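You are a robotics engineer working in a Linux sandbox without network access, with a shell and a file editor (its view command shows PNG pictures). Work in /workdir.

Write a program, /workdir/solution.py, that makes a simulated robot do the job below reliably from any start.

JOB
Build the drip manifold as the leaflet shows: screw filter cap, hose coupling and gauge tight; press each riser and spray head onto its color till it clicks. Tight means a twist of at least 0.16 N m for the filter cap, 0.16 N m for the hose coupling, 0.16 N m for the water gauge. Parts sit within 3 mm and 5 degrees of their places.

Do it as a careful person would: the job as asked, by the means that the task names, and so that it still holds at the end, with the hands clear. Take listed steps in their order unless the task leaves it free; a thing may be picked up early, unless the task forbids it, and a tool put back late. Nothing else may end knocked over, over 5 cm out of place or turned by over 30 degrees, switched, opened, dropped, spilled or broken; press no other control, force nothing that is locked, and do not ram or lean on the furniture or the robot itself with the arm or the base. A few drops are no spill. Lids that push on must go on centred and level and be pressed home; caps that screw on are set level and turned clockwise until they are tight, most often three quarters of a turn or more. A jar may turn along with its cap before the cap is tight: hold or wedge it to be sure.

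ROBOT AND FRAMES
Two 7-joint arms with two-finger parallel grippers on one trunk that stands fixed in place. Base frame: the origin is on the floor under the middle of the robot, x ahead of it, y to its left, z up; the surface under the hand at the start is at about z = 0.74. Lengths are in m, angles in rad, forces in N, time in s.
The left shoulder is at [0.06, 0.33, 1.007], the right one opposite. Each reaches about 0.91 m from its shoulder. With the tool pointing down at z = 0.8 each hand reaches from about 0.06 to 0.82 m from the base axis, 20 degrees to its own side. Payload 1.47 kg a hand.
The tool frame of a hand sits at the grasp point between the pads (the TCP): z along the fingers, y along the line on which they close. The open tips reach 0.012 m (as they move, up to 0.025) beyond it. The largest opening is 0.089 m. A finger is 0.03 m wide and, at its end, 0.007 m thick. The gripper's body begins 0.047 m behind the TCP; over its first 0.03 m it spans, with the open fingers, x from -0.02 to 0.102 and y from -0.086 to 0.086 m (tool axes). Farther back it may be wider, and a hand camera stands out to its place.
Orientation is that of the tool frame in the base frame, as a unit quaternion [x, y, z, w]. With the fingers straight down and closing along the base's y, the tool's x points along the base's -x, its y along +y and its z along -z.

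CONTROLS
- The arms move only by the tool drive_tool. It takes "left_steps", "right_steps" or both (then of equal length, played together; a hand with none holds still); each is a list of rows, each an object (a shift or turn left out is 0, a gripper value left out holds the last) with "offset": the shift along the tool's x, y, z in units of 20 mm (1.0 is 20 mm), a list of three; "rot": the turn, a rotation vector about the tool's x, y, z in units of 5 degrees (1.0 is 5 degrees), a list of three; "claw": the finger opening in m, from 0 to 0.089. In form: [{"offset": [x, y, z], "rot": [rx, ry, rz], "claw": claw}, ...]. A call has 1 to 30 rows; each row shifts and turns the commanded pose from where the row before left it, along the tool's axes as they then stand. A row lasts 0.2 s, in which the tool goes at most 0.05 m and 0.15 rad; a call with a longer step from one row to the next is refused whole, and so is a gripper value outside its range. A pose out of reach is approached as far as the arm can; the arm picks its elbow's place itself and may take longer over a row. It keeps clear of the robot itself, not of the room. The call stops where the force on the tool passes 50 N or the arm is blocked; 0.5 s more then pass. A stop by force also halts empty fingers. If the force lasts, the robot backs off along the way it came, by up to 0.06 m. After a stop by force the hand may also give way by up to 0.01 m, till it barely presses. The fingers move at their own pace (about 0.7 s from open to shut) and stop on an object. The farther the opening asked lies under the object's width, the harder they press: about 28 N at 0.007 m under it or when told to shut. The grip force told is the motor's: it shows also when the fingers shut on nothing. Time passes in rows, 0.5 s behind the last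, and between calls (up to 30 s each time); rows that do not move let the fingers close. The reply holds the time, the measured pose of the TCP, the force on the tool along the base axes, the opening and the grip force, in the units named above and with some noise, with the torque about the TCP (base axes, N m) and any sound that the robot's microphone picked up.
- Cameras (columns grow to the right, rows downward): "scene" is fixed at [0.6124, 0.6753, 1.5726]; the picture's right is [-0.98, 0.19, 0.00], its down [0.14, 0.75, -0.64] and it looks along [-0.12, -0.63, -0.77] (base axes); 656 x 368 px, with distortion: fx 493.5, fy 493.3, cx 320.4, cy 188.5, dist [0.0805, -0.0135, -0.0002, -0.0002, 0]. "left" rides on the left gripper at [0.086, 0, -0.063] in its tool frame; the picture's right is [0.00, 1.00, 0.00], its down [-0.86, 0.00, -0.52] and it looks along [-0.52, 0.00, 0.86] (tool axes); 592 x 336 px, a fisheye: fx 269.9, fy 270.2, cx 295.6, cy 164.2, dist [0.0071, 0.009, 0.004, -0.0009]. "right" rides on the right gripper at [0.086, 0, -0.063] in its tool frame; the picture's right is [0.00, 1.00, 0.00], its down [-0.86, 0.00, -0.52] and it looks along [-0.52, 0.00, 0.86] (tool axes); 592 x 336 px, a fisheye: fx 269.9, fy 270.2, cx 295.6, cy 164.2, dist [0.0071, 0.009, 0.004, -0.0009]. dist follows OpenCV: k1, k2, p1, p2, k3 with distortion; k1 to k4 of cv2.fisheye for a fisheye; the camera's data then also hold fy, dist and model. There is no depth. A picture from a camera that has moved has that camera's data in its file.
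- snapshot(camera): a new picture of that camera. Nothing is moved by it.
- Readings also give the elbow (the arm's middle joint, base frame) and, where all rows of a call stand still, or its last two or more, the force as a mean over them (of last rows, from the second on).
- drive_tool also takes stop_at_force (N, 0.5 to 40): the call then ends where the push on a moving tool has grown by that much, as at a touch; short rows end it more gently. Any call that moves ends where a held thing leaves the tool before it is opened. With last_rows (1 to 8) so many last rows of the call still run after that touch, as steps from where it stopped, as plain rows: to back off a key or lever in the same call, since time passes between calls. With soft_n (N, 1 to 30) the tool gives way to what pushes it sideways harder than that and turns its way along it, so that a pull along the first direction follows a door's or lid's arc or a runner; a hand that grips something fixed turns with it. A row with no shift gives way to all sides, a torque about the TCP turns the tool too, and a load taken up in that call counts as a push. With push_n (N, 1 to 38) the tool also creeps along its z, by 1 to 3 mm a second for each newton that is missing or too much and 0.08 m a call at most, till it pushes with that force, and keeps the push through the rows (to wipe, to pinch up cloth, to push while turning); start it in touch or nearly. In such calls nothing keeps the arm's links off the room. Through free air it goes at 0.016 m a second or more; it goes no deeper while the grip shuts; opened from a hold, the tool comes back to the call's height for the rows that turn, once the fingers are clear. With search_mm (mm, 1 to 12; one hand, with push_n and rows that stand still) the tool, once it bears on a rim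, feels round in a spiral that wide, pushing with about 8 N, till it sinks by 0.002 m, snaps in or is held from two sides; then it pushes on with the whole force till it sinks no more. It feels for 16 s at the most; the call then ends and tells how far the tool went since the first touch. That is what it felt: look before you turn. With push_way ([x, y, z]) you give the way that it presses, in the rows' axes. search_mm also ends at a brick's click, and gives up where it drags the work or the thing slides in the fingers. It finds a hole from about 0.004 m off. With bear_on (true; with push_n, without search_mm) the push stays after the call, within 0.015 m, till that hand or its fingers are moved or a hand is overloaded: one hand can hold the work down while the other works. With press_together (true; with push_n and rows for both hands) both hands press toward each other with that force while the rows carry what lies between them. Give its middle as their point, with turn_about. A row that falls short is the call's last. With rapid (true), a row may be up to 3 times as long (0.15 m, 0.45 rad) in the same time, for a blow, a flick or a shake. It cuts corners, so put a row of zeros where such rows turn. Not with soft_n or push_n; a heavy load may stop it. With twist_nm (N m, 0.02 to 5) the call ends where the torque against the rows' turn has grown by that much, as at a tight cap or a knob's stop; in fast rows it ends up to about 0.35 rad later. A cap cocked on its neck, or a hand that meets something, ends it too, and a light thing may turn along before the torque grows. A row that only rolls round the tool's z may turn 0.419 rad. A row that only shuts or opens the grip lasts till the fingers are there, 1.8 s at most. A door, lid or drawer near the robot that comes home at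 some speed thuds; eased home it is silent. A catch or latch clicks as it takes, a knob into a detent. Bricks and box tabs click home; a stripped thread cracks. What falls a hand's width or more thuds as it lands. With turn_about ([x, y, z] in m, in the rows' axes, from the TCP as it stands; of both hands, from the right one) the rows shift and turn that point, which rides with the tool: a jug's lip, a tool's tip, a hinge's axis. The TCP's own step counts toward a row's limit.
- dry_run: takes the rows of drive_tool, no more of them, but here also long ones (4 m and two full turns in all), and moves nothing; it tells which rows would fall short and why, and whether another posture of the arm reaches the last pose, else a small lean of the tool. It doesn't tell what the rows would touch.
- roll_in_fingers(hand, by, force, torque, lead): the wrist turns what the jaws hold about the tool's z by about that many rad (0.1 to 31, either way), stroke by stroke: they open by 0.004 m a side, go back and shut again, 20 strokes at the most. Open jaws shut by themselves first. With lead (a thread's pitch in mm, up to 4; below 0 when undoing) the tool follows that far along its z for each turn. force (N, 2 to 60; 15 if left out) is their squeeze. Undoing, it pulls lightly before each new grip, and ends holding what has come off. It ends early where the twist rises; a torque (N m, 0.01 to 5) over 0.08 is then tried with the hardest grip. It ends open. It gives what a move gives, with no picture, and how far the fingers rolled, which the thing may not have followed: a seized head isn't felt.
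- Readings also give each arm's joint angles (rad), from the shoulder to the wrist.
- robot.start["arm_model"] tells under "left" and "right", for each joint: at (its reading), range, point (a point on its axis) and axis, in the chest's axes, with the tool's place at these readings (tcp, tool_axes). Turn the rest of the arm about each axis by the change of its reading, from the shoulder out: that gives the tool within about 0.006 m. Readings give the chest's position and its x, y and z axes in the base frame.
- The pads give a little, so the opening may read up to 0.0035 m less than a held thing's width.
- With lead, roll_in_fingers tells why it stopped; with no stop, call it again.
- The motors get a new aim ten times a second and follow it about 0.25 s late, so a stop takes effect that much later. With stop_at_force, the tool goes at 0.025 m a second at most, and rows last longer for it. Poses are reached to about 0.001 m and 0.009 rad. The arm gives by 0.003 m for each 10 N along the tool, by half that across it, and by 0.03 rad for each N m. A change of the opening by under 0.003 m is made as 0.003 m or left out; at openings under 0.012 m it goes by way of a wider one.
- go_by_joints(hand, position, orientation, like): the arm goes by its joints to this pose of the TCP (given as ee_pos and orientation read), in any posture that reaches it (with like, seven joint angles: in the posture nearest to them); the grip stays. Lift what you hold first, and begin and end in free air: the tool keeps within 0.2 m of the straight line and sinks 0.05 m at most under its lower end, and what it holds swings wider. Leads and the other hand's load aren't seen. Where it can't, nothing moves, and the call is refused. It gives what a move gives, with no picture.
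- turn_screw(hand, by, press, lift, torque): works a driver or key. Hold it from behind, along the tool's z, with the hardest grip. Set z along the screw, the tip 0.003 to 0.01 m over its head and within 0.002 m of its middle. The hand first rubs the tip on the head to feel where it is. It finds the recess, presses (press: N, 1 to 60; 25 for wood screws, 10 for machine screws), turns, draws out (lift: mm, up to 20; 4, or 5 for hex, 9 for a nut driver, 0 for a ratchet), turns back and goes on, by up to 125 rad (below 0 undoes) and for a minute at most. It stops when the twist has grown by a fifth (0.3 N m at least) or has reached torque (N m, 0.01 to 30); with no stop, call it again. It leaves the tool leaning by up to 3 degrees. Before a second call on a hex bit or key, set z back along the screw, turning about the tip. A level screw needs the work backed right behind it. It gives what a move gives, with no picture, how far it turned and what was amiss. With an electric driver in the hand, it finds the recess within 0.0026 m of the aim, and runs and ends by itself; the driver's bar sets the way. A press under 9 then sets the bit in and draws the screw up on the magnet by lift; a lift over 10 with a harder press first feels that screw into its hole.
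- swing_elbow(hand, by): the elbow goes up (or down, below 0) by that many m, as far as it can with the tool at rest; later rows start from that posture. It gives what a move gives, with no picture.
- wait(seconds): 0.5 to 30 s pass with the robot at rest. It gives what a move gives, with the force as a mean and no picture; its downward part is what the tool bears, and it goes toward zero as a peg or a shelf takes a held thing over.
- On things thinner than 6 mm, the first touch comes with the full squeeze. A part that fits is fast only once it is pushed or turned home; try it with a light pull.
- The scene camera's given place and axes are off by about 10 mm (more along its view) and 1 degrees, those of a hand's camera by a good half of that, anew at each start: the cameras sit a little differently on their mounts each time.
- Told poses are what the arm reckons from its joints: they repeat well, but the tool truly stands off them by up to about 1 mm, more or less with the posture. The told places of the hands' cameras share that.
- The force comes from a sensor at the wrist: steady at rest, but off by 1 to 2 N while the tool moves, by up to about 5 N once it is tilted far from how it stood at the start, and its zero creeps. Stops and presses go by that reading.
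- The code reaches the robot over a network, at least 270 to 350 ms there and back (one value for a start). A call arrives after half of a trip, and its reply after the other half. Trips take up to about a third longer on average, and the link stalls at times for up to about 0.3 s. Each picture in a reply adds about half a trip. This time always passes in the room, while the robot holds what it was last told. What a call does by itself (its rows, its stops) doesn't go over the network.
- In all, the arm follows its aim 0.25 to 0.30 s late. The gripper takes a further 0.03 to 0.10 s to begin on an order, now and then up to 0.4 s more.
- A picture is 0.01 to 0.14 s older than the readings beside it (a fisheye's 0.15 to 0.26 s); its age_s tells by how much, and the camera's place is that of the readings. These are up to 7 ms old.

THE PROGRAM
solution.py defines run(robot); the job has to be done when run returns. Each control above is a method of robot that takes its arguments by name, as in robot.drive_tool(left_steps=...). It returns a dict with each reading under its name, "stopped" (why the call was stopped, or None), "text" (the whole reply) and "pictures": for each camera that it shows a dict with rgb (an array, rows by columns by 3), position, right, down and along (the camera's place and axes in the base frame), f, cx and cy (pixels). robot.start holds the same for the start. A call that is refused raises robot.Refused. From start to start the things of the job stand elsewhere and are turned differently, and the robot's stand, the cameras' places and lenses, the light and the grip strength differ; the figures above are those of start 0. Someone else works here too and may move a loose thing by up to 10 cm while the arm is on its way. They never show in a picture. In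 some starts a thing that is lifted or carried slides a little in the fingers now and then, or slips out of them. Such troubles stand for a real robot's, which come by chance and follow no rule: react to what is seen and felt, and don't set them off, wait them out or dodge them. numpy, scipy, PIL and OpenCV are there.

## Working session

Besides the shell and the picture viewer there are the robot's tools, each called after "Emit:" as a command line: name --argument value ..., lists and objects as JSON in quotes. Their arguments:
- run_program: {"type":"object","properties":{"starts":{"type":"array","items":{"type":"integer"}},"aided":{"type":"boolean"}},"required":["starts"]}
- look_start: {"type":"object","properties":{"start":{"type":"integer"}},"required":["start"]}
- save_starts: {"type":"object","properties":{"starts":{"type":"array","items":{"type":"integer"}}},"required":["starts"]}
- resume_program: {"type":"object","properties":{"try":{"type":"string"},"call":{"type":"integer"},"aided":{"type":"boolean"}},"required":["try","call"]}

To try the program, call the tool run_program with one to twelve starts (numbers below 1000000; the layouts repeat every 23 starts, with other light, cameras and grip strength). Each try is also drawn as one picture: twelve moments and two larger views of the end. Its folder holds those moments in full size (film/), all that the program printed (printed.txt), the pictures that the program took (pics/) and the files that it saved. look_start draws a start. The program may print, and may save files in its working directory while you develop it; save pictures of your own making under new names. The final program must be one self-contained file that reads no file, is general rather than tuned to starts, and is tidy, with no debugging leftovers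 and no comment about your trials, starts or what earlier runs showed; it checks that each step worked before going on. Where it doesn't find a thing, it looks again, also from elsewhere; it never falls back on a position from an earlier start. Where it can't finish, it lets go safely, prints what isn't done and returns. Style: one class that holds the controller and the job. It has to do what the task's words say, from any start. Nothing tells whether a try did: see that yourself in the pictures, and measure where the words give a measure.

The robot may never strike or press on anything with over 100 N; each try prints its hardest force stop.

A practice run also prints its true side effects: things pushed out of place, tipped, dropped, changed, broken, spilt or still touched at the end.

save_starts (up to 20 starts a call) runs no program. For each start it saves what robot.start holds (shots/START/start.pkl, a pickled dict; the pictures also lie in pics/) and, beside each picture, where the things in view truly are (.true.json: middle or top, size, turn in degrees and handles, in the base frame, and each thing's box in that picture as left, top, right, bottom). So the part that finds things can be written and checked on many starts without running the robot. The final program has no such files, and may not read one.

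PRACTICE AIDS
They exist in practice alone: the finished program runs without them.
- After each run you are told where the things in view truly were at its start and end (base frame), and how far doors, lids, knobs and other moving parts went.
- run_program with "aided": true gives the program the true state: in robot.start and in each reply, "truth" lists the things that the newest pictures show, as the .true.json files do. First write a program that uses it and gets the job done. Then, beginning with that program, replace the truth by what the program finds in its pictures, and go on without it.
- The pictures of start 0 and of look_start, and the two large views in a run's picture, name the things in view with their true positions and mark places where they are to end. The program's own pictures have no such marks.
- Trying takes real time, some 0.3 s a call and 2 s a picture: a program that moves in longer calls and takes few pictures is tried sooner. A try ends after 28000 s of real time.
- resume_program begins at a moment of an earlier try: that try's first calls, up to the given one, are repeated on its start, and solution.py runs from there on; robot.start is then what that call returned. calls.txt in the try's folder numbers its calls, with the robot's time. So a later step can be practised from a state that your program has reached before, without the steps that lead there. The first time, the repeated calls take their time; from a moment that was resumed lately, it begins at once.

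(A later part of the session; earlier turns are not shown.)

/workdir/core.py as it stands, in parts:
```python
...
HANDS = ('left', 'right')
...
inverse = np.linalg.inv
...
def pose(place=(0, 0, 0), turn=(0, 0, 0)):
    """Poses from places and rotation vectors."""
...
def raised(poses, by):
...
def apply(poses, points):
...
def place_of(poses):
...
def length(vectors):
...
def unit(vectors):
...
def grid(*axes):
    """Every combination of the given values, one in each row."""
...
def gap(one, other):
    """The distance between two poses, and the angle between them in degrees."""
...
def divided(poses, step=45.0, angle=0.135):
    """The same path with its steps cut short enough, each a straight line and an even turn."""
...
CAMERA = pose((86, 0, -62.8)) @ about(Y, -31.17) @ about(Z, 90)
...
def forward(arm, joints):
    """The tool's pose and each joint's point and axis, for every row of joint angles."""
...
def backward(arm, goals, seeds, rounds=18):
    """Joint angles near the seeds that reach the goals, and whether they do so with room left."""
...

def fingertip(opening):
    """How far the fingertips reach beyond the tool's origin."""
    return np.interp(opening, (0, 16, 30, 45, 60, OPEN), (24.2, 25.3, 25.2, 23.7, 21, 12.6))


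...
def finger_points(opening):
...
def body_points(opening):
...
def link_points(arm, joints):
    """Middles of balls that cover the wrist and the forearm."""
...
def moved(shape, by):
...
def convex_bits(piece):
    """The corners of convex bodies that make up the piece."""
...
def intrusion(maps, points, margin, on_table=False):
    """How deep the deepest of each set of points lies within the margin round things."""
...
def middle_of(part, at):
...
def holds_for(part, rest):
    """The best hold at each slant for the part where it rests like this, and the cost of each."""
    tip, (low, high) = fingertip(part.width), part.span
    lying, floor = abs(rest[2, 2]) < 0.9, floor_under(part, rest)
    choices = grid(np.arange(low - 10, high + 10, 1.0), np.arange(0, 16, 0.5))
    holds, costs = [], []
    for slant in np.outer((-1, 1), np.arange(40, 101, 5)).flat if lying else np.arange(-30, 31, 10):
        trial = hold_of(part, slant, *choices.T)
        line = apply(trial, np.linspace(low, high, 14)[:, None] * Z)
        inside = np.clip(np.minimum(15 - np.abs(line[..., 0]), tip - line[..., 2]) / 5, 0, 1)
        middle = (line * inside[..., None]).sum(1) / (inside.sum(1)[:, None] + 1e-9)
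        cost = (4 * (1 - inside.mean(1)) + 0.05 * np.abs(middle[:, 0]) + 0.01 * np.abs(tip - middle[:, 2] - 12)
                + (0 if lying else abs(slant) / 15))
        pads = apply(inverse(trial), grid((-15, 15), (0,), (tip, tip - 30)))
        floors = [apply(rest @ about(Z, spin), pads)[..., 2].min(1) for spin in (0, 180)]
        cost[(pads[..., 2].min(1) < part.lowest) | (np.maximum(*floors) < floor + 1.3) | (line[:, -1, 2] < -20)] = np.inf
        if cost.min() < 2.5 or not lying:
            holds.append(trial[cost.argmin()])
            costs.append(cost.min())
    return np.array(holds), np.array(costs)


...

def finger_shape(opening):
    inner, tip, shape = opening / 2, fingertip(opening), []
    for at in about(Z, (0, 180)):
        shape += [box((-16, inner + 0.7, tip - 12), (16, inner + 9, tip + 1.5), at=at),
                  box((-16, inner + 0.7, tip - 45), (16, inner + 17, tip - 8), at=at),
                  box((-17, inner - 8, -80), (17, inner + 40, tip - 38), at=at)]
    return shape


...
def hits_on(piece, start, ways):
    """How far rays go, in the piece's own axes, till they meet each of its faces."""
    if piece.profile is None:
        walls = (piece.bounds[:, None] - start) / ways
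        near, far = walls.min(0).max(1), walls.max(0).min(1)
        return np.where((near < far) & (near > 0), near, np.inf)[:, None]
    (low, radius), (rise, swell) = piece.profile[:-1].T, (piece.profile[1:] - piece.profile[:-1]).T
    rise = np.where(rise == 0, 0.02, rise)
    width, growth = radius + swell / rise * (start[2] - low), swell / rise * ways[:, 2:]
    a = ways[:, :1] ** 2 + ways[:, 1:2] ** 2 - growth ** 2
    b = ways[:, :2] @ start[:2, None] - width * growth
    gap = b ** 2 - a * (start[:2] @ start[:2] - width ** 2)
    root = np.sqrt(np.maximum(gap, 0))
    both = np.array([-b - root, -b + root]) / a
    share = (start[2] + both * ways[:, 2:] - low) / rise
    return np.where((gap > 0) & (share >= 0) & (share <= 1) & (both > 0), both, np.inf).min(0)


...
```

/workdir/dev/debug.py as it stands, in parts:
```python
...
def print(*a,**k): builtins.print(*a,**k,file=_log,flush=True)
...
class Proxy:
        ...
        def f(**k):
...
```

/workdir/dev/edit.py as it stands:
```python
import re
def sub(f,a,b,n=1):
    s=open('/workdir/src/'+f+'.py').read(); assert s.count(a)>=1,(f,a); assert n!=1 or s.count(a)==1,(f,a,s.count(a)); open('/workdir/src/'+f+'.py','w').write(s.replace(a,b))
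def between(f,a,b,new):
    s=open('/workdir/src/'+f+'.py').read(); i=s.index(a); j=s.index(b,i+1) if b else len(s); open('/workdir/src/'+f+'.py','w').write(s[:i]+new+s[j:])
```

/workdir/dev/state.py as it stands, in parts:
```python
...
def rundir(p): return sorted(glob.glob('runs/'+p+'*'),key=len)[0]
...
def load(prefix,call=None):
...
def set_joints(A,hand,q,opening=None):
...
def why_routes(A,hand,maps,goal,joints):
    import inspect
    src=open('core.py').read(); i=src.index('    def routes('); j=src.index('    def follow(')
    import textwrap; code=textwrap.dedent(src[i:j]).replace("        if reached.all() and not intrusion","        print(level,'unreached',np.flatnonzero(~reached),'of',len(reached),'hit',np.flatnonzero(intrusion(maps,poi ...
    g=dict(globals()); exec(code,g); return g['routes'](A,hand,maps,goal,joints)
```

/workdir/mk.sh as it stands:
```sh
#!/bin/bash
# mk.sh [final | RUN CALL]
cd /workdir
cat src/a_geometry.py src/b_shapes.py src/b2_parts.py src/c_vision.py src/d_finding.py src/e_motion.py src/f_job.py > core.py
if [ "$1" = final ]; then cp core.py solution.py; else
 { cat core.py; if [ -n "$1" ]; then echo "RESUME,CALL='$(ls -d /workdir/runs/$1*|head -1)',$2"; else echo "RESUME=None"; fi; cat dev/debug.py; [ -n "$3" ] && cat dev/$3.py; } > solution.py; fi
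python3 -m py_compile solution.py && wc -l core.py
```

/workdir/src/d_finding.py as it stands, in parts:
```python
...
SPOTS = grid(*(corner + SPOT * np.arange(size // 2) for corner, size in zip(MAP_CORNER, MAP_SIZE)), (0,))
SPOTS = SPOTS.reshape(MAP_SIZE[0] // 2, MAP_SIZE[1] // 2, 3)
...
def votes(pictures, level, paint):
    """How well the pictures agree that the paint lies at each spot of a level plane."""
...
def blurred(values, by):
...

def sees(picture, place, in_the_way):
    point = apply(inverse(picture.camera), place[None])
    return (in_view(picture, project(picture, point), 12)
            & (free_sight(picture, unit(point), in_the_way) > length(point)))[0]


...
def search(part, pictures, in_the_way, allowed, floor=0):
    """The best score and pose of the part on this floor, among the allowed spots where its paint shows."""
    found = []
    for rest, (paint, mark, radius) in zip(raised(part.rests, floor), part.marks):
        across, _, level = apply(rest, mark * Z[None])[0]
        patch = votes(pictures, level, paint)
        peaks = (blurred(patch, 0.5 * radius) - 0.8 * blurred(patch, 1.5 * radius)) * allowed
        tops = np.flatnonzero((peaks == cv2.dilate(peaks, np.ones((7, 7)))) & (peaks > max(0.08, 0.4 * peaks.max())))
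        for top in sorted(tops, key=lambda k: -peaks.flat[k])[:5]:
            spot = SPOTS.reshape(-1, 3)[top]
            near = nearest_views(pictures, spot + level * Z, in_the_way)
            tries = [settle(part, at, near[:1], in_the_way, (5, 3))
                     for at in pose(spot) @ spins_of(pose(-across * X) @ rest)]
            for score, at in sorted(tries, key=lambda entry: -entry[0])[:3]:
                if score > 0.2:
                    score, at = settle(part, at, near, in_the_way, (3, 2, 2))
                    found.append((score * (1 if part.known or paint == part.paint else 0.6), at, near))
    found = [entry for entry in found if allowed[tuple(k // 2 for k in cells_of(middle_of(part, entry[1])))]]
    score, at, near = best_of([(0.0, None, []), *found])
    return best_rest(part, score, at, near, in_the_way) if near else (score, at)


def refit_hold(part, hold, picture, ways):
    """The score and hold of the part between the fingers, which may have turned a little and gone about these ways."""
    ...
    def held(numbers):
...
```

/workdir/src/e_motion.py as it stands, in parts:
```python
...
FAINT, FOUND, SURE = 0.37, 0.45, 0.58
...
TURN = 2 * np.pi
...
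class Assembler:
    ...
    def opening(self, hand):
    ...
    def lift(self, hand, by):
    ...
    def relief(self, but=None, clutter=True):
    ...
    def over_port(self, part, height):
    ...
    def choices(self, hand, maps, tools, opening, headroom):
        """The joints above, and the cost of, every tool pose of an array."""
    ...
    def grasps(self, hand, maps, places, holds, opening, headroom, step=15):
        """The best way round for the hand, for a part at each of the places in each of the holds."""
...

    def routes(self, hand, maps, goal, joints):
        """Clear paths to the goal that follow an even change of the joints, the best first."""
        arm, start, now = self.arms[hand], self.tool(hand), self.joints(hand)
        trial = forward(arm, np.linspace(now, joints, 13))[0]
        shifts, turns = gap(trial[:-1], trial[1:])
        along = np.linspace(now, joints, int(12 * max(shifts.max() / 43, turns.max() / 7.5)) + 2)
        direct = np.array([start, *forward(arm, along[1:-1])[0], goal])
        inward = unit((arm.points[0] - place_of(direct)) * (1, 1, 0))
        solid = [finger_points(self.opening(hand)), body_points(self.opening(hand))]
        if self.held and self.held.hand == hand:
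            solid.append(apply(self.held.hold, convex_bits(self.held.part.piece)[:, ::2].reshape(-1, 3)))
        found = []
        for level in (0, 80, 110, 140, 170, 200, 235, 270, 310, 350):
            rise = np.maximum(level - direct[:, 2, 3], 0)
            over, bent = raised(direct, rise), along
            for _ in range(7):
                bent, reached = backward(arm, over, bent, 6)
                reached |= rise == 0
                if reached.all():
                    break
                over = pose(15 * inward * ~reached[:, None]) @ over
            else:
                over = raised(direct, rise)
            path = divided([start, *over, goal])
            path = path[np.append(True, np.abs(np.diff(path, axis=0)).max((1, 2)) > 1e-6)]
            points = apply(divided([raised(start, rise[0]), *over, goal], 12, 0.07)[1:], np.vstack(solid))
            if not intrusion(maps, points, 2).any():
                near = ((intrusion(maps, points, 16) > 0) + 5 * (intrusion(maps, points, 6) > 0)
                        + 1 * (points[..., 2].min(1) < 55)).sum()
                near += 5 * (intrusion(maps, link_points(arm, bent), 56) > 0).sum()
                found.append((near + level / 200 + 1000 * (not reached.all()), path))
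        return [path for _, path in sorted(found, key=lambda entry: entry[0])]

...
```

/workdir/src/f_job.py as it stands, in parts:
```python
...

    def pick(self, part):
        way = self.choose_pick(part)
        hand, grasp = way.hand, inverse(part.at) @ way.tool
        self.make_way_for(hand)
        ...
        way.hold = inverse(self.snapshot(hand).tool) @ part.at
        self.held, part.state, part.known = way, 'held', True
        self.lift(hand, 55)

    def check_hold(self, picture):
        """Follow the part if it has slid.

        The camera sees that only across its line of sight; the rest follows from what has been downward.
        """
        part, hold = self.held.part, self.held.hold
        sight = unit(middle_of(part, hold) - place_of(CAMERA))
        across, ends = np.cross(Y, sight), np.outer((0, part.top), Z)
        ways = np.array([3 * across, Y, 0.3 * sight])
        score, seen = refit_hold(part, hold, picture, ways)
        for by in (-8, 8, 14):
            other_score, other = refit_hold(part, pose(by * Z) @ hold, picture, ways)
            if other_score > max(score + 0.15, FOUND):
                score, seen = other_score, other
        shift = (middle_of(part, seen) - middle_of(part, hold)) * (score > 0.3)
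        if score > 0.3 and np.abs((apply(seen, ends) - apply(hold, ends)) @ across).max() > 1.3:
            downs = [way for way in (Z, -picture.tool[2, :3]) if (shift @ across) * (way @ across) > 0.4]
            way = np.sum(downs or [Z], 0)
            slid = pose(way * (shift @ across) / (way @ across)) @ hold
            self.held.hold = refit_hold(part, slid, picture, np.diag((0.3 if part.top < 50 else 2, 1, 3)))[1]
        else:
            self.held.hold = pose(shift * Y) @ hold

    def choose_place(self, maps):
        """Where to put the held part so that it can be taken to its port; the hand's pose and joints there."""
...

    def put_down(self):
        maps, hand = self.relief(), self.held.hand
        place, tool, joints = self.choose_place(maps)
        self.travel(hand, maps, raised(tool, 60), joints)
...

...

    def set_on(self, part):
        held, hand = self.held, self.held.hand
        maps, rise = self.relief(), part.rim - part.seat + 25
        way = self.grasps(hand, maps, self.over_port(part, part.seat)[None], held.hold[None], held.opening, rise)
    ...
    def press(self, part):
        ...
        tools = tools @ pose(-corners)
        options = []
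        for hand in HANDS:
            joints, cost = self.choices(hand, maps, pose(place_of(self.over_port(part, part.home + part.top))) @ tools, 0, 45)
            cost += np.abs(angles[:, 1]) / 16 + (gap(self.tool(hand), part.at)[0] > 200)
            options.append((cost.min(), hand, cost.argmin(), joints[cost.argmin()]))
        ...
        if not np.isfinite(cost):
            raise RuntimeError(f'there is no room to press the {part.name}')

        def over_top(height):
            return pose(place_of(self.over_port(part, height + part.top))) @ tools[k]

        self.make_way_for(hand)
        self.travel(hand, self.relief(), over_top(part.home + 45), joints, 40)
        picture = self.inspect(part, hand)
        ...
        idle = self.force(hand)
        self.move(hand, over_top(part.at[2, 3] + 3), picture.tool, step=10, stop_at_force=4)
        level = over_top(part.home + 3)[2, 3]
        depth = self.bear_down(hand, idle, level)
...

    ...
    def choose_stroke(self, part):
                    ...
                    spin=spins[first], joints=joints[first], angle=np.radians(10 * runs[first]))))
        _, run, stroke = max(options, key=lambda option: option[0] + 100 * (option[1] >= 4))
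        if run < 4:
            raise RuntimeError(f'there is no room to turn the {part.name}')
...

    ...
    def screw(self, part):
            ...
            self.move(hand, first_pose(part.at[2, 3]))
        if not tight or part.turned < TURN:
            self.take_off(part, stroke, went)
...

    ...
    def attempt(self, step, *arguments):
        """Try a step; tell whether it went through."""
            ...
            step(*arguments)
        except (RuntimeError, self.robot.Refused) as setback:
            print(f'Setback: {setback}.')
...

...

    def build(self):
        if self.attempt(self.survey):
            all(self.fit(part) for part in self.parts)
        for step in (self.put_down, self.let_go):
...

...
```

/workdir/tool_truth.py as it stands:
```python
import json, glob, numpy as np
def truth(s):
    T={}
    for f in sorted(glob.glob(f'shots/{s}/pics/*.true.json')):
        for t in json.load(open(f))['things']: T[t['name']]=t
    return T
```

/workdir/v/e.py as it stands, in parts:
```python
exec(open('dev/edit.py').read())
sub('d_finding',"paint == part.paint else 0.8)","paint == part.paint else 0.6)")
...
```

```bash
cd /workdir && cat > v/e1.py <<'EOF'
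exec(open('dev/edit.py').read())
between('f_job','    def check_hold','    def choose_place','''    def check_hold(self, picture):
        """Follow the part if it has slid.

        The camera sees that well only across its line of sight, so both ways that look alike are tried.
        """
        part, hold = self.held.part, self.held.hold
        sight = unit(middle_of(part, hold) - place_of(CAMERA))
        across, ends = np.cross(Y, sight), np.outer((0, part.top), Z)
        ways = np.array([3 * across, Y, 0.3 * sight])
        score, seen = refit_hold(part, hold, picture, ways)
        for by in (-8, 8, 14):
            other_score, other = refit_hold(part, pose(by * Z) @ hold, picture, ways)
            if other_score > max(score + 0.15, FOUND):
                score, seen = other_score, other
        shift = (middle_of(part, seen) - middle_of(part, hold)) * (score > 0.3)
        if score > 0.3 and np.abs((apply(seen, ends) - apply(hold, ends)) @ across).max() > 1.3:
            slide = shift @ across
            sideways, deeper = (refit_hold(part, pose(way * slide / (way @ across)) @ hold, picture,
                                           np.array([way, Y, 0.5 * sight])) for way in (X, Z))
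            self.held.hold = deeper[1] if deeper[0] > sideways[0] + 0.05 * (slide < 0) else sideways[1]
        else:
            self.held.hold = pose(shift * Y) @ hold

''')
between('e_motion','    def routes','    def follow','''    def routes(self, hand, maps, goal, joints):
        """Clear paths to the goal that follow an even change of the joints, the best first.

        A part is carried gently, and not high up where it is near the table's edge.
        """
        arm, start, now = self.arms[hand], self.tool(hand), self.joints(hand)
        trial = forward(arm, np.linspace(now, joints, 13))[0]
        shifts, turns = gap(trial[:-1], trial[1:])
        along = np.linspace(now, joints, int(12 * max(shifts.max() / 43, turns.max() / 7.5)) + 2)
        direct = np.array([start, *forward(arm, along[1:-1])[0], goal])
        gone = np.cumsum([1, *length(np.diff(direct[:, :2, 3], axis=0))])
        solid = [finger_points(self.opening(hand)), body_points(self.opening(hand))]
        carrying = self.held and self.held.hand == hand
        if carrying:
            solid.append(apply(self.held.hold, convex_bits(self.held.part.piece)[:, ::2].reshape(-1, 3)))
        found = []
        for level, ramp in grid((0, 80, 110, 140, 170, 200, 235, 270, 310, 350), (1, 120) if carrying else (1,)):
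            rise = np.maximum(level - direct[:, 2, 3], 0) * np.minimum(gone / ramp, 1)
            over, bent, reached = within_reach(arm, direct, along, rise)
            path = divided([start, *over, goal], 30 if carrying else 45)
            path = path[np.append(True, np.abs(np.diff(path, axis=0)).max((1, 2)) > 1e-6)]
            points = apply(divided([raised(start, rise[0]), *over, goal], 12, 0.07)[1:], np.vstack(solid))
            if not intrusion(maps, points, 2).any():
                cost = ((intrusion(maps, points, 16) > 0) + 5 * (intrusion(maps, points, 6) > 0)
                        + 1 * (points[..., 2].min(1) < 55)).sum()
                cost += 5 * (intrusion(maps, link_points(arm, bent), 56) > 0).sum()
                risk = exposure(self.table, place_of(path @ self.held.hold)) if carrying else 0
                found.append((cost + risk + level / 200 + 1000 * (not reached), path))
        return [path for _, path in sorted(found, key=lambda entry: entry[0])]

''')
sub('a_geometry','''def fingertip(opening):''','''def within_reach(arm, tools, joints, rise):
    """The poses raised, and drawn toward the shoulder where need be; their joints, and whether all are reached."""
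    over, inward = raised(tools, rise), unit((arm.points[0] - place_of(tools)) * (1, 1, 0))
    for _ in range(7):
        joints, reached = backward(arm, over, joints, 6)
        reached |= rise < 2
        if reached.all():
            return over, joints, True
        over = pose(15 * inward * ~reached[:, None]) @ over
    return raised(tools, rise), joints, False


def fingertip(opening):''')
sub('d_finding','''def sees(''','''def exposure(table, places):
    """A cost for how high a path runs, as against how far it keeps from the table's edge."""
    rim = cv2.convexHull(np.float32(SPOTS[table][:, :2]))
    inside = np.array([cv2.pointPolygonTest(rim, place[:2].tolist(), True) for place in places])
    return (places[1:, 2] / np.maximum(inside[1:], 25)) @ length(np.diff(places, axis=0)) / 40


def sees(''')
sub('f_job','''        self.held, part.state, part.known = way, 'held', True
        self.lift(hand, 55)''','''        self.held, part.state, part.known = way, 'held', True
        self.lift(hand, 30)''')
sub('b_shapes','''max(-1)



def''','''max(-1)


def''')
EOF
./py v/e1.py && ./mk.sh && cat > v/rt.py <<'EOF'
exec(open('dev/state.py').read())
import re,sys
for pre in ('029_start17','029_start69','029_start47'):
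  run=rundir(pre); L=open(run+'/log.txt').read().split('\n')
  for i,l in enumerate(L):
    m=re.match(r'== (.*) held call (\d+)',l)
    if not m: continue
    A=load(pre,int(m[2])); h=A.held; part=h.part
    tool=part.at@inverse(h.hold); tool=raised(tool,30)
    q,ok=backward(A.arms[h.hand],tool[None],h.joints[None]); set_joints(A,h.hand,q[0],part.width)
    maps,rise=A.relief(),part.rim-part.seat+25
    way=A.grasps(h.hand,maps,A.over_port(part,part.seat)[None],h.hold[None],h.opening,rise)
    if not h.direct or not np.isfinite(way.cost[0,0]): continue
    t=time.time(); R=A.routes(h.hand,maps,raised(way.tools[0,0],rise),way.joints[0,0]); t=time.time()-t
    rim=cv2.convexHull(np.float32(SPOTS[A.table][:,:2]))
    def d(p):
        pl=place_of(p@h.hold); ins=np.array([cv2.pointPolygonTest(rim,x[:2].tolist(),True) for x in pl])
        return 'n%d in0 %d inmin %d zmax %d ramp %s exp %.1f'%(len(p),ins[0],ins.min(),pl[:,2].max(),length(pl[1,:2]-pl[0,:2])>1,exposure(A.table,pl))
    print(pre[4:],m[1][:12],len(R),'%.1fs'%t,d(R[0]),'|',d(R[1]) if len(R)>1 else '')
EOF
./py v/rt.py
```

```text
1731 core.py
start17 filter scree 20 0.1s n19 in0 36 inmin 36 zmax 105 ramp False exp 6.7 | n18 in0 36 inmin 36 zmax 105 ramp False exp 4.1
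start17 filter cap 14 0.1s n16 in0 147 inmin 147 zmax 109 ramp False exp 5.3 | n18 in0 147 inmin 147 zmax 139 ramp False exp 7.5
start17 hose couplin 16 0.2s n24 in0 245 inmin 177 zmax 100 ramp False exp 3.3 | n26 in0 245 inmin 177 zmax 130 ramp False exp 4.9
start17 water gauge 12 0.1s n19 in0 128 inmin 128 zmax 129 ramp False exp 6.4 | n20 in0 128 inmin 128 zmax 129 ramp False exp 4.4
start17 water gauge 20 0.1s n13 in0 138 inmin 138 zmax 100 ramp False exp 3.1 | n15 in0 138 inmin 138 zmax 130 ramp False exp 4.7
start17 red riser 18 0.2s n29 in0 75 inmin 75 zmax 123 ramp True exp 8.2 | n31 in0 75 inmin 75 zmax 153 ramp True exp 11.8
start17 yellow riser 14 0.1s n14 in0 82 inmin 82 zmax 105 ramp False exp 4.7 | n14 in0 82 inmin 82 zmax 135 ramp False exp 3.7
start69 filter scree 12 0.1s n14 in0 163 inmin 163 zmax 106 ramp False exp 2.8 | n16 in0 163 inmin 163 zmax 136 ramp False exp 4.3
start69 filter cap 14 0.1s n14 in0 152 inmin 152 zmax 137 ramp False exp 4.9 | n14 in0 152 inmin 152 zmax 137 ramp False exp 3.1
start69 hose couplin 20 0.2s n32 in0 97 inmin 97 zmax 128 ramp False exp 5.7 | n34 in0 97 inmin 97 zmax 158 ramp False exp 8.1
start69 water gauge 20 0.1s n15 in0 57 inmin 57 zmax 99 ramp False exp 6.0 | n13 in0 57 inmin 57 zmax 89 ramp False exp 3.6
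start69 red riser 16 0.2s n42 in0 178 inmin 166 zmax 146 ramp False exp 5.2 | n44 in0 178 inmin 166 zmax 176 ramp False exp 7.2
start69 yellow riser 20 0.1s n13 in0 90 inmin 90 zmax 104 ramp False exp 4.7 | n14 in0 90 inmin 90 zmax 104 ramp False exp 2.9
start69 green riser 20 0.1s n11 in0 106 inmin 106 zmax 86 ramp False exp 2.4 | n13 in0 106 inmin 106 zmax 90 ramp False exp 3.7
start69 blue riser 20 0.1s n12 in0 95 inmin 95 zmax 104 ramp False exp 3.7 | n10 in0 95 inmin 95 zmax 86 ramp False exp 2.2
start69 red spray he 12 0.2s n43 in0 38 inmin 38 zmax 192 ramp False exp 23.4 | n41 in0 38 inmin 38 zmax 162 ramp False exp 17.6
start69 yellow spray 12 0.2s n24 in0 78 inmin 78 zmax 192 ramp False exp 7.1 | n25 in0 78 inmin 78 zmax 192 ramp False exp 13.3
start69 green spray  10 0.2s n25 in0 36 inmin 36 zmax 192 ramp False exp 14.7 | n26 in0 36 inmin 36 zmax 227 ramp False exp 19.2
start69 blue spray h 10 0.2s n26 in0 60 inmin 29 zmax 192 ramp False exp 17.1 | n30 in0 60 inmin 29 zmax 192 ramp False exp 24.0
start47 filter scree 20 0.2s n22 in0 118 inmin 118 zmax 108 ramp False exp 5.7 | n20 in0 118 inmin 118 zmax 108 ramp False exp 4.1
start47 filter cap 7 0.1s n23 in0 155 inmin 155 zmax 167 ramp True exp 8.3 | n25 in0 155 inmin 155 zmax 202 ramp True exp 10.7
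start47 hose couplin 16 0.2s n37 in0 114 inmin 114 zmax 128 ramp False exp 6.4 | n39 in0 114 inmin 114 zmax 158 ramp False exp 8.9
start47 water gauge 14 0.1s n16 in0 57 inmin 57 zmax 130 ramp False exp 5.4 | n19 in0 57 inmin 57 zmax 130 ramp False exp 10.0
start47 red riser 12 0.2s n33 in0 64 inmin 63 zmax 162 ramp False exp 13.1 | n35 in0 64 inmin 63 zmax 192 ramp False exp 17.4
start47 yellow riser 14 0.1s n14 in0 119 inmin 119 zmax 105 ramp False exp 3.7 | n16 in0 119 inmin 119 zmax 135 ramp False exp 5.5
start47 green riser 20 0.1s n15 in0 43 inmin 43 zmax 86 ramp False exp 3.8 | n16 in0 43 inmin 43 zmax 90 ramp False exp 6.4
start47 blue riser 20 0.1s n12 in0 120 inmin 120 zmax 105 ramp False exp 3.3 | n10 in0 120 inmin 120 zmax 86 ramp False exp 2.0
start47 red spray he 14 0.2s n27 in0 99 inmin 99 zmax 162 ramp False exp 9.7 | n27 in0 99 inmin 99 zmax 162 ramp False exp 6.1
start47 yellow spray 14 0.1s n29 in0 227 inmin 227 zmax 162 ramp False exp 7.2 | n31 in0 227 inmin 227 zmax 192 ramp False exp 9.4
start47 green spray  12 0.1s n23 in0 36 inmin 36 zmax 192 ramp False exp 9.2 | n25 in0 36 inmin 36 zmax 227 ramp False exp 12.2
start47 blue spray h 10 0.1s n23 in0 56 inmin 56 zmax 192 ramp False exp 9.8 | n24 in0 56 inmin 56 zmax 227 ramp False exp 13.4
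```

```bash
cd /workdir && cat > v/e2.py <<'EOF'
exec(open('dev/edit.py').read())
sub('e_motion','''                risk = exposure(self.table, place_of(path @ self.held.hold)) if carrying else 0
                found.append((cost + risk + level / 200 + 1000 * (not reached), path))''','''                found.append((cost + level / 200 - ramp / 24 + 1000 * (not reached), path))''')
sub('e_motion','A part is carried gently, and not high up where it is near the table\'s edge.','A part is carried gently, and where there is room it rises on its way in from the table\'s edge.')
between('d_finding','def exposure','def sees(','')
EOF
./py v/e2.py && ./mk.sh && sed -i "s/ exp %.1f'%(len(p)/ %s'%(len(p)/; s/,exposure(A.table,pl))/,'')/" v/rt.py && ./py v/rt.py | cut -c1-90
```

```text
1723 core.py
start17 filter scree 20 0.1s n20 in0 36 inmin 36 zmax 138 ramp False  | n22 in0 36 inmin 3
start17 filter cap 14 0.1s n21 in0 147 inmin 147 zmax 204 ramp False  | n24 in0 147 inmin 
start17 hose couplin 16 0.2s n26 in0 245 inmin 177 zmax 130 ramp False  | n24 in0 245 inmi
start17 water gauge 12 0.1s n21 in0 128 inmin 128 zmax 159 ramp False  | n22 in0 128 inmin
start17 water gauge 20 0.1s n12 in0 138 inmin 138 zmax 130 ramp False  | n14 in0 138 inmin
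start17 red riser 18 0.2s n32 in0 75 inmin 75 zmax 262 ramp False  | n31 in0 75 inmin 75 z
start17 yellow riser 14 0.1s n23 in0 82 inmin 82 zmax 285 ramp False  | n14 in0 82 inmin 8
start69 filter scree 12 0.1s n17 in0 163 inmin 163 zmax 171 ramp False  | n19 in0 163 inmi
start69 filter cap 14 0.1s n14 in0 152 inmin 152 zmax 137 ramp False  | n15 in0 152 inmin 
start69 hose couplin 20 0.2s n37 in0 97 inmin 97 zmax 336 ramp False  | n34 in0 97 inmin 9
start69 water gauge 20 0.1s n21 in0 57 inmin 57 zmax 194 ramp False  | n22 in0 57 inmin 57
start69 red riser 16 0.2s n42 in0 178 inmin 166 zmax 146 ramp False  | n44 in0 178 inmin 1
start69 yellow riser 20 0.1s n17 in0 90 inmin 90 zmax 169 ramp False  | n18 in0 90 inmin 9
start69 green riser 20 0.1s n17 in0 106 inmin 106 zmax 190 ramp False  | n19 in0 106 inmin
start69 blue riser 20 0.1s n14 in0 95 inmin 95 zmax 174 ramp False  | n18 in0 95 inmin 95 
start69 red spray he 12 0.2s n53 in0 38 inmin 38 zmax 342 ramp False  | n43 in0 38 inmin 3
start69 yellow spray 12 0.1s n29 in0 78 inmin 78 zmax 262 ramp False  | n30 in0 78 inmin 7
start69 green spray  10 0.1s n35 in0 36 inmin 36 zmax 342 ramp False  | n31 in0 36 inmin 3
start69 blue spray h 10 0.2s n30 in0 60 inmin 29 zmax 302 ramp False  | n34 in0 60 inmin 2
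start47 filter scree 20 0.2s n21 in0 118 inmin 118 zmax 138 ramp False  | n23 in0 118 inmi
start47 filter cap 7 0.1s n23 in0 155 inmin 155 zmax 167 ramp True  | n25 in0 155 inmin 15
start47 hose couplin 16 0.2s n37 in0 114 inmin 114 zmax 128 ramp False  | n42 in0 114 inmi
start47 water gauge 14 0.1s n18 in0 57 inmin 57 zmax 160 ramp False  | n21 in0 57 inmin 57
start47 red riser 12 0.2s n33 in0 64 inmin 63 zmax 162 ramp False  | n35 in0 64 inmin 63 z
start47 yellow riser 14 0.1s n17 in0 119 inmin 119 zmax 170 ramp False  | n23 in0 119 inmi
start47 green riser 20 0.1s n17 in0 43 inmin 43 zmax 155 ramp False  | n19 in0 43 inmin 43
start47 blue riser 20 0.1s n13 in0 120 inmin 120 zmax 175 ramp False  | n17 in0 120 inmin 
start47 red spray he 14 0.1s n29 in0 99 inmin 99 zmax 192 ramp False  | n31 in0 99 inmin 9
start47 yellow spray 14 0.1s n29 in0 227 inmin 227 zmax 162 ramp False  | n31 in0 227 inmi
start47 green spray  12 0.1s n27 in0 36 inmin 36 zmax 262 ramp False  | n29 in0 36 inmin 3
start47 blue spray h 10 0.1s n26 in0 56 inmin 56 zmax 302 ramp False  | n31 in0 56 inmin 5
```

```bash
cd /workdir && cat > v/e2.py <<'EOF'
exec(open('dev/edit.py').read())
sub('e_motion','''for level, ramp in grid((0, 80, 110, 140, 170, 200, 235, 270, 310, 350), (1, 120) if carrying else (1,)):
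            rise = np.maximum(level - direct[:, 2, 3], 0) * np.minimum(gone / ramp, 1)''','''for level, sloping in grid((0, 80, 110, 140, 170, 200, 235, 270, 310, 350), (0, 1) if carrying else (0,)):
            rise = np.clip(level - direct[:, 2, 3], 0, gone if sloping else None)''')
sub('e_motion','- ramp / 24','- 4 * sloping')
sub('e_motion','np.cumsum([1, *length','np.cumsum([0, *length')
EOF
./py v/e2.py && ./mk.sh && ./py v/rt.py | cut -c1-76
```

```text
1723 core.py
start17 filter scree 20 0.1s n19 in0 36 inmin 36 zmax 108 ramp True  | n21 i
start17 filter cap 14 0.1s n16 in0 147 inmin 147 zmax 109 ramp True  | n18 i
start17 hose couplin 16 0.2s n26 in0 245 inmin 177 zmax 130 ramp False  | n2
start17 water gauge 12 0.1s n18 in0 128 inmin 128 zmax 129 ramp True  | n20 
start17 water gauge 20 0.1s n11 in0 138 inmin 138 zmax 100 ramp True  | n13 
start17 red riser 18 0.2s n29 in0 75 inmin 75 zmax 123 ramp True  | n31 in0 
start17 yellow riser 14 0.1s n11 in0 82 inmin 82 zmax 105 ramp True  | n14 i
start69 filter scree 12 0.1s n13 in0 163 inmin 163 zmax 106 ramp True  | n14
start69 filter cap 14 0.1s n12 in0 152 inmin 152 zmax 137 ramp True  | n14 i
start69 hose couplin 20 0.2s n34 in0 97 inmin 97 zmax 158 ramp False  | n36 
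start69 water gauge 20 0.1s n15 in0 57 inmin 57 zmax 99 ramp False  | n14 in
start69 red riser 16 0.2s n42 in0 178 inmin 166 zmax 146 ramp False  | n44 i
start69 yellow riser 20 0.1s n12 in0 90 inmin 90 zmax 104 ramp True  | n14 i
start69 green riser 20 0.1s n12 in0 106 inmin 106 zmax 120 ramp True  | n14 
start69 blue riser 20 0.1s n11 in0 95 inmin 95 zmax 104 ramp True  | n13 in0
start69 red spray he 12 0.2s n53 in0 38 inmin 38 zmax 342 ramp False  | n43 
start69 yellow spray 12 0.2s n25 in0 78 inmin 78 zmax 192 ramp False  | n27 
start69 green spray  10 0.2s n31 in0 36 inmin 36 zmax 227 ramp False  | n35 
start69 blue spray h 10 0.2s n30 in0 60 inmin 29 zmax 192 ramp False  | n32 
start47 filter scree 20 0.2s n20 in0 118 inmin 118 zmax 108 ramp True  | n22
start47 filter cap 6 0.1s n23 in0 155 inmin 155 zmax 167 ramp True  | n25 in
start47 hose couplin 16 0.2s n37 in0 114 inmin 114 zmax 128 ramp False  | n3
start47 water gauge 14 0.1s n17 in0 57 inmin 57 zmax 130 ramp True  | n19 in
start47 red riser 12 0.2s n33 in0 64 inmin 63 zmax 162 ramp False  | n35 in0
start47 yellow riser 14 0.1s n13 in0 119 inmin 119 zmax 105 ramp True  | n16
start47 green riser 20 0.1s n16 in0 43 inmin 43 zmax 120 ramp True  | n17 in
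start47 blue riser 20 0.1s n9 in0 120 inmin 120 zmax 105 ramp True  | n10 in
start47 red spray he 14 0.1s n27 in0 99 inmin 99 zmax 162 ramp False  | n27 
start47 yellow spray 14 0.1s n29 in0 227 inmin 227 zmax 162 ramp False  | n3
start47 green spray  12 0.1s n23 in0 36 inmin 36 zmax 192 ramp False  | n25 
start47 blue spray h 10 0.1s n27 in0 56 inmin 56 zmax 192 ramp False  | n29 
```

```bash
cd /workdir && awk 'length>120 {print FILENAME":"FNR": "length}' src/*.py; python3 -m pyflakes core.py 2>&1 | head; python3 - <<'EOF'
import re,ast
s=open('/workdir/core.py').read(); t=ast.parse(s)
names=[n.name for n in ast.walk(t) if isinstance(n,ast.FunctionDef)]+[x.id for n in t.body if isinstance(n,ast.Assign) for tt in n.targets for x in ast.walk(tt) if isinstance(x,ast.Name)]
print('used once:',[n for n in names if len(re.findall(r'\b'+n+r'\b',s))<2])
print('no docstring:',[n.name for n in ast.walk(t) if isinstance(n,ast.FunctionDef) and not ast.get_docstring(n) and n.end_lineno-n.lineno>5])
print('shadow:',[(f.name,x.id) for f in ast.walk(t) if isinstance(f,ast.FunctionDef) for x in ast.walk(f) if isinstance(x,ast.Name) and isinstance(x.ctx,ast.Store) and x.id in [n.name for n in t.body if isinstance(n,ast.FunctionDef)]])
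EOF
```

```text
src/b2_parts.py:131: 121
src/f_job.py:231: 126
python3.13: No module named pyflakes
used once: ['__init__']
no docstring: ['finger_shape', '__init__', 'pick', 'put_down', 'set_on', 'build']
shadow: [('hits_on', 'gap'), ('search', 'patch'), ('choose_stroke', 'run')]
```

```bash
cd /workdir && cat > v/t2.py <<'EOF'
import glob,pickle,numpy as np
for r in sorted(glob.glob('runs/02[579]_*')):
    F=sorted(glob.glob(r+'/state_*.pkl'),key=lambda f:int(f.split('_')[-1][:-4]))
    s=pickle.load(open(F[-1],'rb')); print(r[5:],[round(p.turned/6.283,2) for p in s['parts'][1:4] if p.state=='done'],end='; ')
EOF
./py v/t2.py
cat > v/e3.py <<'EOF'
exec(open('dev/edit.py').read())
sub('b2_parts','''        cost[(pads[..., 2].min(1) < part.lowest) | (np.maximum(*floors) < floor + 1.3) | (line[:, -1, 2] < -20)] = np.inf
''','''        cost[(pads[..., 2].min(1) < part.lowest) | (np.maximum(*floors) < floor + 1.3)] = np.inf
        cost[line[:, -1, 2] < -20] = np.inf
''')
sub('f_job','''        options = []
        for hand in HANDS:
            joints, cost = self.choices(hand, maps, pose(place_of(self.over_port(part, part.home + part.top))) @ tools, 0, 45)
''','''
        def over_top(foot):
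            return pose(place_of(self.over_port(part, foot + part.top))) @ tools

        options = []
        for hand in HANDS:
            joints, cost = self.choices(hand, maps, over_top(part.home), 0, 45)
''')
sub('f_job','''            raise RuntimeError(f'there is no room to press the {part.name}')

        def over_top(height):
            return pose(place_of(self.over_port(part, height + part.top))) @ tools[k]

''','''            raise RuntimeError(f'there is no room to press the {part.name}')
''')
sub('f_job','over_top(part.home + 45)','over_top(part.home + 45)[k]')
sub('f_job','over_top(part.at[2, 3] + 3)','over_top(part.at[2, 3] + 3)[k]')
sub('f_job','over_top(part.home + 3)[2, 3]','over_top(part.home + 3)[k, 2, 3]')
sub('c_vision','''    gap = b ** 2 - a * (start[:2] @ start[:2] - width ** 2)
    root = np.sqrt(np.maximum(gap, 0))''','''    square = b ** 2 - a * (start[:2] @ start[:2] - width ** 2)
    root = np.sqrt(np.maximum(square, 0))''')
sub('c_vision','np.where((gap > 0)','np.where((square > 0)')
sub('c_vision','''def finger_shape(opening):
''','''def finger_shape(opening):
    """Boxes that cover the fingers, to tell what they hide."""
''')
sub('d_finding','''        patch = votes(pictures, level, paint)
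        peaks = (blurred(patch, 0.5 * radius) - 0.8 * blurred(patch, 1.5 * radius)) * allowed''','''        shown = votes(pictures, level, paint)
        peaks = (blurred(shown, 0.5 * radius) - 0.8 * blurred(shown, 1.5 * radius)) * allowed''')
sub('f_job','''        _, run, stroke = max(options, key=lambda option: option[0] + 100 * (option[1] >= 4))
        if run < 4:''','''        _, steps, stroke = max(options, key=lambda option: option[0] + 100 * (option[1] >= 4))
        if steps < 4:''')
sub('f_job','''    def pick(self, part):
''','''    def pick(self, part):
        """Come down on the part, looking twice on the way, and lift it; or hold off if it has been moved."""
''')
sub('f_job','''    def put_down(self):
''','''    def put_down(self):
        """Put the held part on the table, to take it in a better hold."""
''')
sub('f_job','''    def set_on(self, part):
''','''    def set_on(self, part):
        """Carry the held part over its port, aim by the camera, lower it into its seat and let go."""
''')
sub('f_job','''    def build(self):
        if self.attempt(self.survey):''','''    def build(self):
        """Fit the parts in their order as far as that goes, get the hands clear and tell how it stands."""
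        if self.attempt(self.survey):''')
sub('f_job','except (RuntimeError, self.robot.Refused)','except (RuntimeError, ValueError, self.robot.Refused)')
EOF
./py v/e3.py; ./mk.sh
```

```text
025_start10 [np.float64(3.98), np.float64(3.97), np.float64(3.98)]; 025_start11 [np.float64(3.97), np.float64(3.96), np.float64(3.97)]; 025_start12 [np.float64(3.99), np.float64(3.98)]; 025_start14 [np.float64(3.97), np.float64(3.96), np.float64(3.97)]; 025_start8 [np.float64(3.98), np.float64(3.95), np.float64(3.97)]; 025_start9 [np.float64(3.97), np.float64(3.99), np.float64(3.96)]; 027_start15 [np.float64(3.98), np.float64(3.96), np.float64(3.97)]; 027_start16 [np.float64(3.97), np.float64(4.01), np.float64(3.98)]; 027_start17 [np.float64(4.42)]; 027_start18 [np.float64(3.97), np.float64(3.96), np.float64(3.97)]; 027_start19 [np.float64(3.96), np.float64(3.96), np.float64(3.98)]; 027_start20 [np.float64(3.99), np.float64(3.96), np.float64(3.97)]; 027_start21 [np.float64(3.96), np.float64(4.0), np.float64(3.97)]; 027_start22 [np.float64(3.98), np.float64(4.02), np.float64(3.97)]; 027_start47 [np.float64(3.98)]; 027_start50 [np.float64(3.98), np.float64(4.0), np.float64(3.97)]; 029_start17 [np.float64(3.97), np.float64(3.99), np.float64(3.97)]; 029_start19 [np.float64(3.96), np.float64(3.97), np.float64(3.97)]; 029_start20 [np.float64(3.97), np.float64(3.97), np.float64(3.97)]; 029_start35 [np.float64(3.98), np.float64(3.97), np.float64(3.98)]; 029_start47 [np.float64(3.98), np.float64(4.01), np.float64(3.97)]; 029_start53 [np.float64(3.98), np.float64(4.0), np.float64(3.99)]; 029_start69 [np.float64(3.96), np.float64(4.0), np.float64(3.98)]; 029_start71 [np.float64(3.99), np.float64(4.0), np.float64(3.98)]; 029_start72 [np.float64(3.96), np.float64(4.0), np.float64(3.97)]; 029_start74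 [np.float64(3.98), np.float64(3.97), np.float64(3.98)]; 1729 core.py
```

```bash
cd /workdir && cat > v/e3.py <<'EOF'
exec(open('dev/edit.py').read())
sub('f_job','if not tight or part.turned < TURN:','if not tight or part.at[2, 3] > part.home + 3:')
EOF
./py v/e3.py; ./mk.sh; cp -r src src_ctx8
```

```text
1729 core.py
```

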